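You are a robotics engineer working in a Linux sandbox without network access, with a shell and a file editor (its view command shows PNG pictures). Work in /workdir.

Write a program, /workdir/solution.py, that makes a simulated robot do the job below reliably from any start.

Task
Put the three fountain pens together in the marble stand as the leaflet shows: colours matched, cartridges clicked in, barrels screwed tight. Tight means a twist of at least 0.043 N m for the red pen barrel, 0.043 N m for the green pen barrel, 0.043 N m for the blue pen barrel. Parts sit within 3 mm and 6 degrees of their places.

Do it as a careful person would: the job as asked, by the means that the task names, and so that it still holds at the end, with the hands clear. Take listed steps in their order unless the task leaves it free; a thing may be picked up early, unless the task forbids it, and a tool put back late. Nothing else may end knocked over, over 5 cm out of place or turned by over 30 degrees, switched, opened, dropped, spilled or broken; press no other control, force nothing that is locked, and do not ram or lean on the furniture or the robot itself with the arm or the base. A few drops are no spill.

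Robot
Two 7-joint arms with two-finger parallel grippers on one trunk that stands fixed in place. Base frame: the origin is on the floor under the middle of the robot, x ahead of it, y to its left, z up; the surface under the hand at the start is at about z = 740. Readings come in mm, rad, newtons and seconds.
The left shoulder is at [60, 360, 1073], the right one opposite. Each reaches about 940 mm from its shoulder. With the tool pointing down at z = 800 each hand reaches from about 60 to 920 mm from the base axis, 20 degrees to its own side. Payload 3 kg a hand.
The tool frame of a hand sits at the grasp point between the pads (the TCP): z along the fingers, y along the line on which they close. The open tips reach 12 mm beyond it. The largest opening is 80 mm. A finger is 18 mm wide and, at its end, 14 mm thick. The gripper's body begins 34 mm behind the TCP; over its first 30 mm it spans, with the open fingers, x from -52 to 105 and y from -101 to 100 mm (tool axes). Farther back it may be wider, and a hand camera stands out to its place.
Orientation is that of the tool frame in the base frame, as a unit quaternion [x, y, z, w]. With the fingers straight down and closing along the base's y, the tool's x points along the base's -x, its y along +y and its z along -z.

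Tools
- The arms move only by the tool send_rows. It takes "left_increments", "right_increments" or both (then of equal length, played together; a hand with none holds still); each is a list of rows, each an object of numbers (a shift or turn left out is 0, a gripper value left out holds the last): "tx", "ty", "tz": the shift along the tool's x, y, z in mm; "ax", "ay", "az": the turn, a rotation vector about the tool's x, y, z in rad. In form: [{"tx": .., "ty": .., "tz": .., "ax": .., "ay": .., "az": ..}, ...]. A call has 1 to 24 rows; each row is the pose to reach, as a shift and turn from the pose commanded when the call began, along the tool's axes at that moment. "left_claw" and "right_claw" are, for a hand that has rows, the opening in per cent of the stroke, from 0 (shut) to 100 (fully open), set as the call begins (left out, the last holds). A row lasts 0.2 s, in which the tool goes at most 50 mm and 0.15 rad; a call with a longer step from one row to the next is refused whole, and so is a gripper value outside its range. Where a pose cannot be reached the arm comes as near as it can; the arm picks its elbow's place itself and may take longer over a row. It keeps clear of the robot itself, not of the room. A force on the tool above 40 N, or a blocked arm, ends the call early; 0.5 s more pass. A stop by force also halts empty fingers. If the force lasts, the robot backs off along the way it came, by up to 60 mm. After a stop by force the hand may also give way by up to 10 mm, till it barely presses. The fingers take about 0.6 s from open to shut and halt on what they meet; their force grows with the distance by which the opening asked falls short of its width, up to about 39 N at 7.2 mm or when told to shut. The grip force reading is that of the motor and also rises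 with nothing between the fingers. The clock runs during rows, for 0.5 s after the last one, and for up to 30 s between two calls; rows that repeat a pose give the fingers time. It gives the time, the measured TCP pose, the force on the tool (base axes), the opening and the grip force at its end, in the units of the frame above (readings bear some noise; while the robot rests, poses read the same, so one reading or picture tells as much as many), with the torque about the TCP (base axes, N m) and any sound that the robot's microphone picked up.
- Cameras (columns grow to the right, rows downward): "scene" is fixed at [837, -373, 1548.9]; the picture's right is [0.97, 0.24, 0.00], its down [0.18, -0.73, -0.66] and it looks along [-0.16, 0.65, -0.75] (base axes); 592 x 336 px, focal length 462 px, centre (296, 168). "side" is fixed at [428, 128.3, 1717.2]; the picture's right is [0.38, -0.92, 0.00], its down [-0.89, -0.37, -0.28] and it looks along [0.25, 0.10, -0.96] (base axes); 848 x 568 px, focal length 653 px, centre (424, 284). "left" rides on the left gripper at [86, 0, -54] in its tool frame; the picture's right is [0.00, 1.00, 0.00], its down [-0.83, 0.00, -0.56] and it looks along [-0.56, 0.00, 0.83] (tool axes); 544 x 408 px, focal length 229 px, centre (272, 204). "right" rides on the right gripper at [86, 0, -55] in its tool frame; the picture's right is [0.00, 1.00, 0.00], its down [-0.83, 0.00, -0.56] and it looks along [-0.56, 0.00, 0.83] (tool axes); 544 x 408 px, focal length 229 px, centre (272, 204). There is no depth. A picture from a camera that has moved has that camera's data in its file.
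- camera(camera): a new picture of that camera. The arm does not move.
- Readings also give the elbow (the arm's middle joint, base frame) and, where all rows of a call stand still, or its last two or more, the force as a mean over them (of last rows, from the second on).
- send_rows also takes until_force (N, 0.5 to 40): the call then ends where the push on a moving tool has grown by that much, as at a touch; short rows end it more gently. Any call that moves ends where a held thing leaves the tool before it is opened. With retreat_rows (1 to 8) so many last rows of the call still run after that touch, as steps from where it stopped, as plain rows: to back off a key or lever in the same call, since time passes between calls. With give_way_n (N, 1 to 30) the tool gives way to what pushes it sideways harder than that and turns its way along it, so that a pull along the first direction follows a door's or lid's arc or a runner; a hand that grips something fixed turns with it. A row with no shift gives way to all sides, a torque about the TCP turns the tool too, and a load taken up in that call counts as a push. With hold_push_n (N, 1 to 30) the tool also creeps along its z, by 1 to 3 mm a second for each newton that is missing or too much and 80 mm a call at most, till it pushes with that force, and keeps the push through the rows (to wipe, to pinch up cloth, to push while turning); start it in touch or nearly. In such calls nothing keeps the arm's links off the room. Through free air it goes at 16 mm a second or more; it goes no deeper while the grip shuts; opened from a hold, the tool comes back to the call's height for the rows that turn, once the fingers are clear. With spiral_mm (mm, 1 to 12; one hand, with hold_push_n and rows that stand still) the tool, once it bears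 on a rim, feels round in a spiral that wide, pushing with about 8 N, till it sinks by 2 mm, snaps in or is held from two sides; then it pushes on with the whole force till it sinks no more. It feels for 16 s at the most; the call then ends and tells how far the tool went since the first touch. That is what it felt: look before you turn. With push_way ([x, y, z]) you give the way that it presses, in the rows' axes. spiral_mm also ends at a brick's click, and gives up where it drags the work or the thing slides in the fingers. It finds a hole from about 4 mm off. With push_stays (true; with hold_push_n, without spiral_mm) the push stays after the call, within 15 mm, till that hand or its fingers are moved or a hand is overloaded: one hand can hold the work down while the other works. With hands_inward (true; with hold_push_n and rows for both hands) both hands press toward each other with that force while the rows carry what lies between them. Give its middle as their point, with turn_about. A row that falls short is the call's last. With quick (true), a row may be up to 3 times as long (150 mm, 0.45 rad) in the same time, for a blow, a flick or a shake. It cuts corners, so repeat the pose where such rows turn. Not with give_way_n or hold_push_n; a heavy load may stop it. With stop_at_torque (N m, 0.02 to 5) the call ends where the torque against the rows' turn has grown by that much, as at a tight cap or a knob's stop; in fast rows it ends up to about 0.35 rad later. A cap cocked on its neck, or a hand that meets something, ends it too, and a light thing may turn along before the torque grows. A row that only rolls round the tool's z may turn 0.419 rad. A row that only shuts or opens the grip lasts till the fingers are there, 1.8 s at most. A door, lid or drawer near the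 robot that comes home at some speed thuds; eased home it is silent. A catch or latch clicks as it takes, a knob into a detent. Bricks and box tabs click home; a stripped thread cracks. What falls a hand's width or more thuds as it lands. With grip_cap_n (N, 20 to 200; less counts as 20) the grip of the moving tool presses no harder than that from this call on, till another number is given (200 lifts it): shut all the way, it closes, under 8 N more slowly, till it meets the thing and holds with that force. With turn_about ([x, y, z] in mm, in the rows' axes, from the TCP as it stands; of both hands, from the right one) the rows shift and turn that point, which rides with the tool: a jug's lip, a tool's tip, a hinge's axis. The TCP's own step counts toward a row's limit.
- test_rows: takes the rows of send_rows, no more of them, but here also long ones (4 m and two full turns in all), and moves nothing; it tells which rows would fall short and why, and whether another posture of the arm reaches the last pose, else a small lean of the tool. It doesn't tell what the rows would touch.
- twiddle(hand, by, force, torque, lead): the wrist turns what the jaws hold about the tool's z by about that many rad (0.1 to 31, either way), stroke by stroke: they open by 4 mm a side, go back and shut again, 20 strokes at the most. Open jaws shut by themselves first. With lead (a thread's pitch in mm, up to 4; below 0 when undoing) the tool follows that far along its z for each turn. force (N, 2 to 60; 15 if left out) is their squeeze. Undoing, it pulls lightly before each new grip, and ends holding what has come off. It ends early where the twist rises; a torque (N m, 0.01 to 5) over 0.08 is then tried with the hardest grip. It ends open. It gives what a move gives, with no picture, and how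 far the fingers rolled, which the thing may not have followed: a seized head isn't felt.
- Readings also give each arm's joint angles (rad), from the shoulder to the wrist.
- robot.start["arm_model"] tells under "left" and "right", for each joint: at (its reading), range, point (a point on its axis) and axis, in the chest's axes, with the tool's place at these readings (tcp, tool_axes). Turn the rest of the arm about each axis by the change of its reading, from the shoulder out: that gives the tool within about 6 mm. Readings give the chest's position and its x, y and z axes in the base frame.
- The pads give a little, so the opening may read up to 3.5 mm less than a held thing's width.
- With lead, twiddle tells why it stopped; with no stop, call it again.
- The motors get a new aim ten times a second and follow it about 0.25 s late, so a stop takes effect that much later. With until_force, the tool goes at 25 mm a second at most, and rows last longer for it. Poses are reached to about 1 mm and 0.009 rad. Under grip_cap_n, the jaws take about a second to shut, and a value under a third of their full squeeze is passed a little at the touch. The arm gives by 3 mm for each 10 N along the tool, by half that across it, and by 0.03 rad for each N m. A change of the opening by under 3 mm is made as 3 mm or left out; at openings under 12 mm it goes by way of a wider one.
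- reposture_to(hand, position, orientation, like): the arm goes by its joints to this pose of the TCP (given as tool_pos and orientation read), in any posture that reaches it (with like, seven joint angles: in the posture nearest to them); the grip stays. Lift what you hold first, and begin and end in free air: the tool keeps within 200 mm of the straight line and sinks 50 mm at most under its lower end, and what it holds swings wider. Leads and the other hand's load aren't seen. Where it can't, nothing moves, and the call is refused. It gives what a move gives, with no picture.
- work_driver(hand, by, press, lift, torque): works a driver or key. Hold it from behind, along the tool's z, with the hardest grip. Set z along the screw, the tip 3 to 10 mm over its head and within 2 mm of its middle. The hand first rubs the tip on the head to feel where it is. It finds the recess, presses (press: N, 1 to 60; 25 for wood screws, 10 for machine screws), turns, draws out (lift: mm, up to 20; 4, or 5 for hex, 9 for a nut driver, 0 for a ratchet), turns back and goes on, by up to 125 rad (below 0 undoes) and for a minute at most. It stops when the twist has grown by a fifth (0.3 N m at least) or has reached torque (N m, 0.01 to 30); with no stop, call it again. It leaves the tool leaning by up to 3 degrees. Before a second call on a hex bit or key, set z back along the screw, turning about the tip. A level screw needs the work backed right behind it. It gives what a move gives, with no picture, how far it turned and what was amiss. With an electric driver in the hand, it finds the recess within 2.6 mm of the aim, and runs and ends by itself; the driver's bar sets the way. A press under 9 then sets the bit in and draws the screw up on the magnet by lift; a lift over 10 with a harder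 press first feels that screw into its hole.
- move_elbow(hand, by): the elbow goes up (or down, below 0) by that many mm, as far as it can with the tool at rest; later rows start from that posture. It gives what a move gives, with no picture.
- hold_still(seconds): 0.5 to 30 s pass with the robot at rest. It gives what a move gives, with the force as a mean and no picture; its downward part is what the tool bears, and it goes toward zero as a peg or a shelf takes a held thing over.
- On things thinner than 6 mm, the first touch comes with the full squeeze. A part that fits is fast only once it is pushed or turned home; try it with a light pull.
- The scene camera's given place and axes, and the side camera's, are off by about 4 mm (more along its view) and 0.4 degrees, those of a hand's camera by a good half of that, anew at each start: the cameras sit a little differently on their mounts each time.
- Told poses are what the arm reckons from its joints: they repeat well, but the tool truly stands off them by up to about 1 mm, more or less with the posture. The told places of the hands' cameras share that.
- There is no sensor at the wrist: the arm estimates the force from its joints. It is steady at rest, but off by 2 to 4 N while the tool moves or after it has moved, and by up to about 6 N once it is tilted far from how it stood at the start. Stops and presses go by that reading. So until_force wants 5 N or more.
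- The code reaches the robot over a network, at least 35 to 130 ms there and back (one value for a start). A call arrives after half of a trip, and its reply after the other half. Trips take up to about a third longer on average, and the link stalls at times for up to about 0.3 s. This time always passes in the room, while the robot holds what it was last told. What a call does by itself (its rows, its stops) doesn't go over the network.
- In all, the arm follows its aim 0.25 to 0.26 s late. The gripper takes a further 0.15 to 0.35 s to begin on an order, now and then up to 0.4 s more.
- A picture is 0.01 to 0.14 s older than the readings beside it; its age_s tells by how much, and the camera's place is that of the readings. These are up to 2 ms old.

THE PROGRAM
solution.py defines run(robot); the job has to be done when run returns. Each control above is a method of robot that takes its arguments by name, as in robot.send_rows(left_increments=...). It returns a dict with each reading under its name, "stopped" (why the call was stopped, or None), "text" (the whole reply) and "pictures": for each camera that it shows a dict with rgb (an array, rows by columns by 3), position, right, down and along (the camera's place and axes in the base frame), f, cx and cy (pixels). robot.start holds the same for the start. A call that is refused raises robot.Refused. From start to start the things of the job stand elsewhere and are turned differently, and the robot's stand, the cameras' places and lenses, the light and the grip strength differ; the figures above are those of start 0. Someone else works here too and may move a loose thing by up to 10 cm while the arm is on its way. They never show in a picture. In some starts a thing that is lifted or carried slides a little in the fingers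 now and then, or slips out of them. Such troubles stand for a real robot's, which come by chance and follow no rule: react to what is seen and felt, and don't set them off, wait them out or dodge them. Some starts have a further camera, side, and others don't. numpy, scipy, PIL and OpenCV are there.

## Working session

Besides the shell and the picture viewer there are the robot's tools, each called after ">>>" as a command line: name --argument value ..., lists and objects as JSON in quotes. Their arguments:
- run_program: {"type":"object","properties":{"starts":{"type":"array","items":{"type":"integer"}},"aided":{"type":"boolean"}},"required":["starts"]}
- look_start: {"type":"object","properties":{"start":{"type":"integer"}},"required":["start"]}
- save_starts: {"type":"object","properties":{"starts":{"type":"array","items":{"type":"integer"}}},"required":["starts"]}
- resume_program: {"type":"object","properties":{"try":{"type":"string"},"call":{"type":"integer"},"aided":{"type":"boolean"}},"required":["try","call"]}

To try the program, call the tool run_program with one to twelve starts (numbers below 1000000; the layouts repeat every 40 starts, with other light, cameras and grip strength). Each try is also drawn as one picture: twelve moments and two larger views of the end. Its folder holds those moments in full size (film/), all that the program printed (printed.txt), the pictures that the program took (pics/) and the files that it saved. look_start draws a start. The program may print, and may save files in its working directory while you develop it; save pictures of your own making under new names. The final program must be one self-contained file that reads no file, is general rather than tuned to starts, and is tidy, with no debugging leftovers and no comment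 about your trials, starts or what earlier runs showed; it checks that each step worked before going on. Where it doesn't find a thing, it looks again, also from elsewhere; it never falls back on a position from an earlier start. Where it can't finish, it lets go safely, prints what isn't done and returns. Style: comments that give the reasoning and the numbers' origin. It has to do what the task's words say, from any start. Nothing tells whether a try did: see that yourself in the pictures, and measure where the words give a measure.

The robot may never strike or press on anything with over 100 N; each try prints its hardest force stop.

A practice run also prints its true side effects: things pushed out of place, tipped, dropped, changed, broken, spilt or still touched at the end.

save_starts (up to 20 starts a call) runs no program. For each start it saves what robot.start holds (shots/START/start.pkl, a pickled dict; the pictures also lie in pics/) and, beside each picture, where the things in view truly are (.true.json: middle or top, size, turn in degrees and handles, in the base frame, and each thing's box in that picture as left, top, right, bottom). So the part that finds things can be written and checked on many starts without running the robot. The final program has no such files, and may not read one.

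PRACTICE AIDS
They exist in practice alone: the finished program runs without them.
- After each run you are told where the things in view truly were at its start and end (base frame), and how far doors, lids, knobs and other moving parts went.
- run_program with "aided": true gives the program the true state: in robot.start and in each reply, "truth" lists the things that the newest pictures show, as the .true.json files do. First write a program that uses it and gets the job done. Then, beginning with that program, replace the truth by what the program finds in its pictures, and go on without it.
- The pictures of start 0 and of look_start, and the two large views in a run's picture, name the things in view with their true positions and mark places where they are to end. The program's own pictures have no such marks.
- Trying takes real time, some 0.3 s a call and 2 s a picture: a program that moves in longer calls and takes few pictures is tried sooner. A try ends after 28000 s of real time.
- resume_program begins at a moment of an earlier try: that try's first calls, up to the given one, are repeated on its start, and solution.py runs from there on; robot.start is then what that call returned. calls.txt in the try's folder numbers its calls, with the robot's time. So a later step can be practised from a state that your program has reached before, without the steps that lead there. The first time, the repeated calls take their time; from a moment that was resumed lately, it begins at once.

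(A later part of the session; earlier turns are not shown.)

View /workdir/runs/044_start4013/film.png

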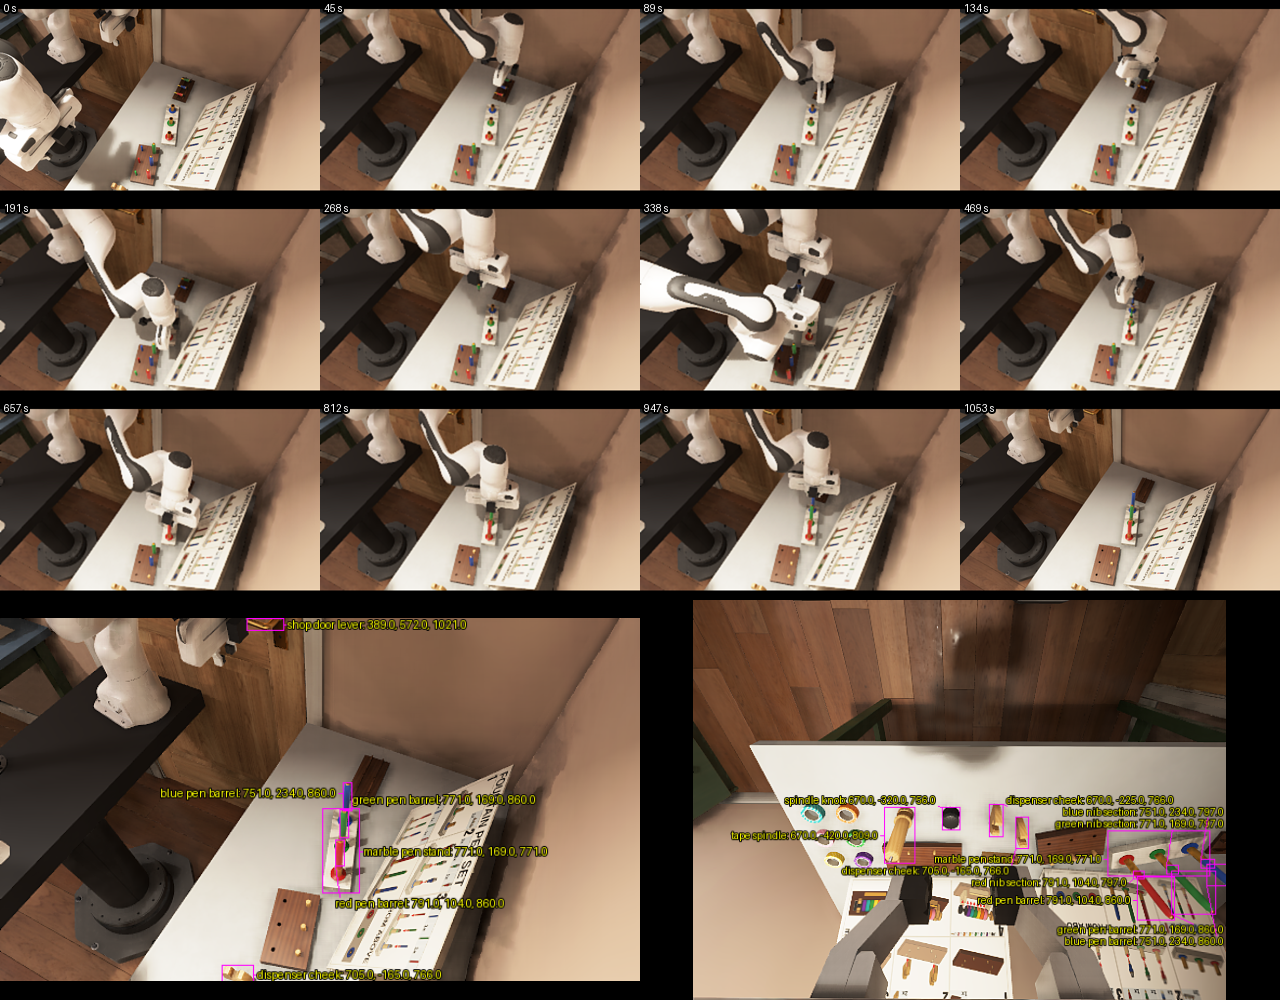

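View /workdir/runs/044_start4009/film.png

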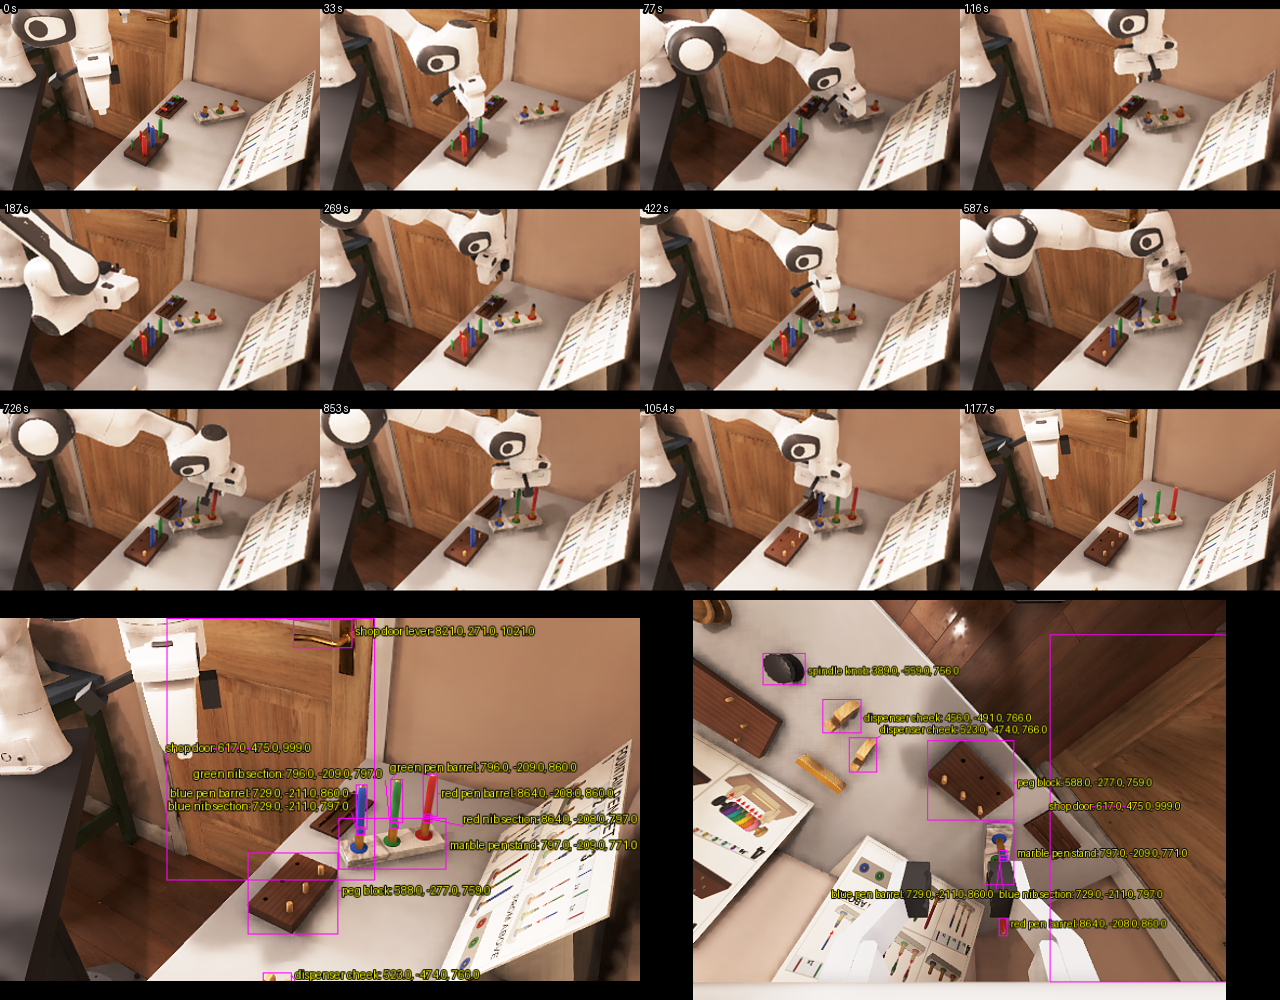

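```bash
cd /workdir && cmp solution.py runs/044_start4014/solution.py && echo same && grep -n -i "start [0-9]\|trial\|earlier run\|debug\|TODO\|truth" solution.py; grep -n "print(" solution.py; ls runs/044_start4013/pics | grep -v json | tr '\n' ' '
```

```text
same
1753:                print(trouble)
1771:                print(trouble)
1785:    print('not done: ' + ', '.join(missing) if missing else 'all three pens are put together')
000_left.png 000_right.png 000_scene.png 000_side.png 004_left.png 006_left.png 010_left.png 012_left.png 015_left.png 017_left.png 021_left.png 023_left.png 026_left.png 030_left.png 032_left.png 045_left.png 048_left.png 051_left.png 054_left.png 056_left.png 058_left.png 062_left.png 065_left.png 074_left.png 076_left.png 080_left.png 083_left.png 085_left.png 087_left.png 091_left.png 094_left.png 107_right.png 109_right.png 121_left.png 123_left.png 135_left.png 137_left.png 141_left.png 145_left.png 148_left.png 150_left.png 153_left.png 156_left.png 169_right.png 171_right.png 183_left.png 186_left.png 196_left.png 198_left.png 201_left.png 206_left.png 208_left.png 210_left.png 213_left.png 216_left.png 228_right.png 230_right.png 241_left.png 243_left.png 253_left.png 255_left.png 258_left.png 263_left.png 266_left.png 271_left.png 273_left.png 281_left.png 286_left.png 288_left.png 295_left.png 297_left.png 304_left.png 308_left.png 311_left.png 317_left.png 319_left.png 326_left.png 332_left.png 334_left.png 339_left.png 341_left.png 346_left.png 350_left.png 352_left.png 354_left.png 440_left.png 445_left.png 447_left.png 452_left.png 454_left.png 458_left.png 463_left.png 465_left.png 467_left.png 537_left.png 541_left.png 543_left.png 549_left.png 551_left.png 556_left.png 560_left.png 562_left.png 564_left.png 633_left.png 
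```

```bash
cd /workdir && python3 -c "
from PIL import Image, ImageDraw
ns=[32,45,51,56,65,76,85,94]
W=Image.new('RGB',(4*408,2*306))
for i,n in enumerate(ns):
    im=Image.open(f'runs/044_start4013/pics/{n:03d}_left.png').crop((102,70,442,325)).resize((408,306),Image.LANCZOS)
    ImageDraw.Draw(im).text((5,5),str(n),fill=(255,255,0))
    W.paste(im,((i%4)*408,(i//4)*306))
W.save('dev/m.png')
"; for d in runs/043_* runs/044_*; do echo "$d: $(tr '\n' '|' < $d/printed.txt)"; done | grep -v ": all three pens are put together|$"
```

```text
runs/043_start4004: the blue cartridge found nothing to rest on|all three pens are put together|
runs/044_start4013: the red section has slipped out of the left hand|something is in the way of the left hand at the red section|all three pens are put together|
```

View /workdir/dev/m.png

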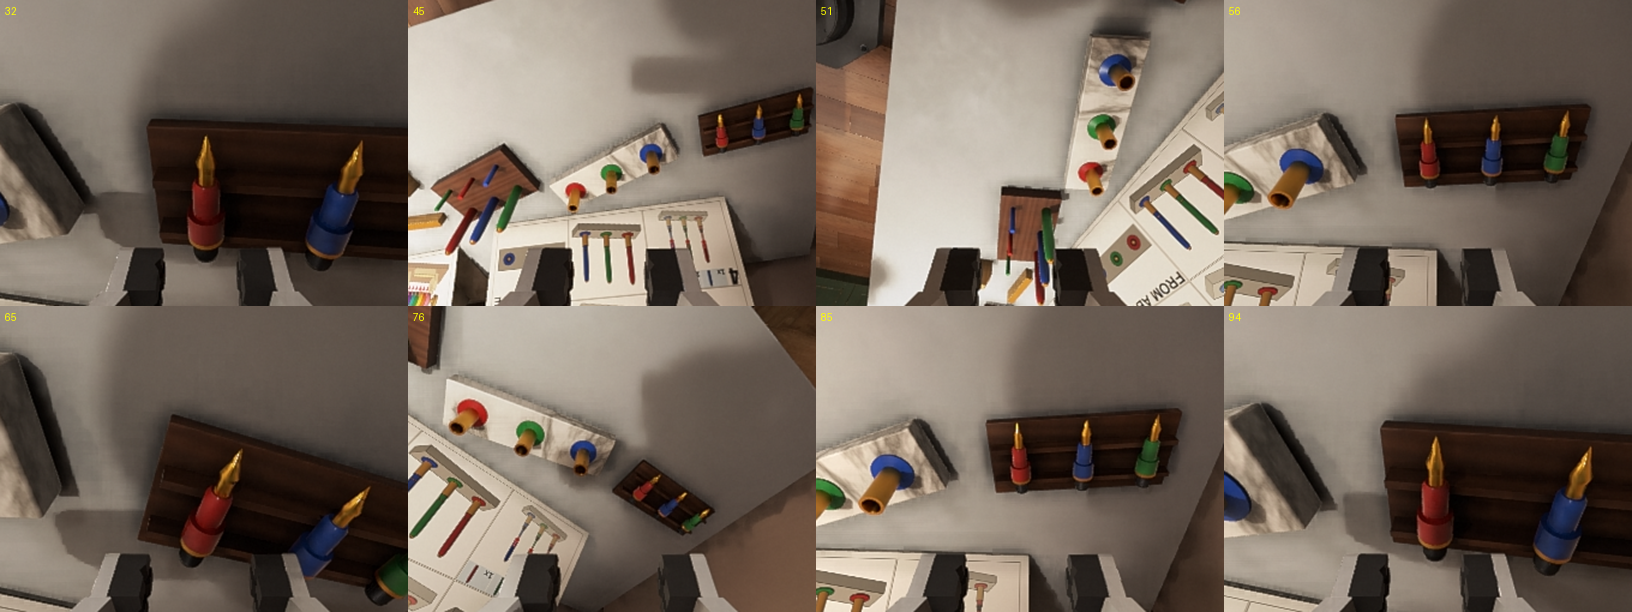

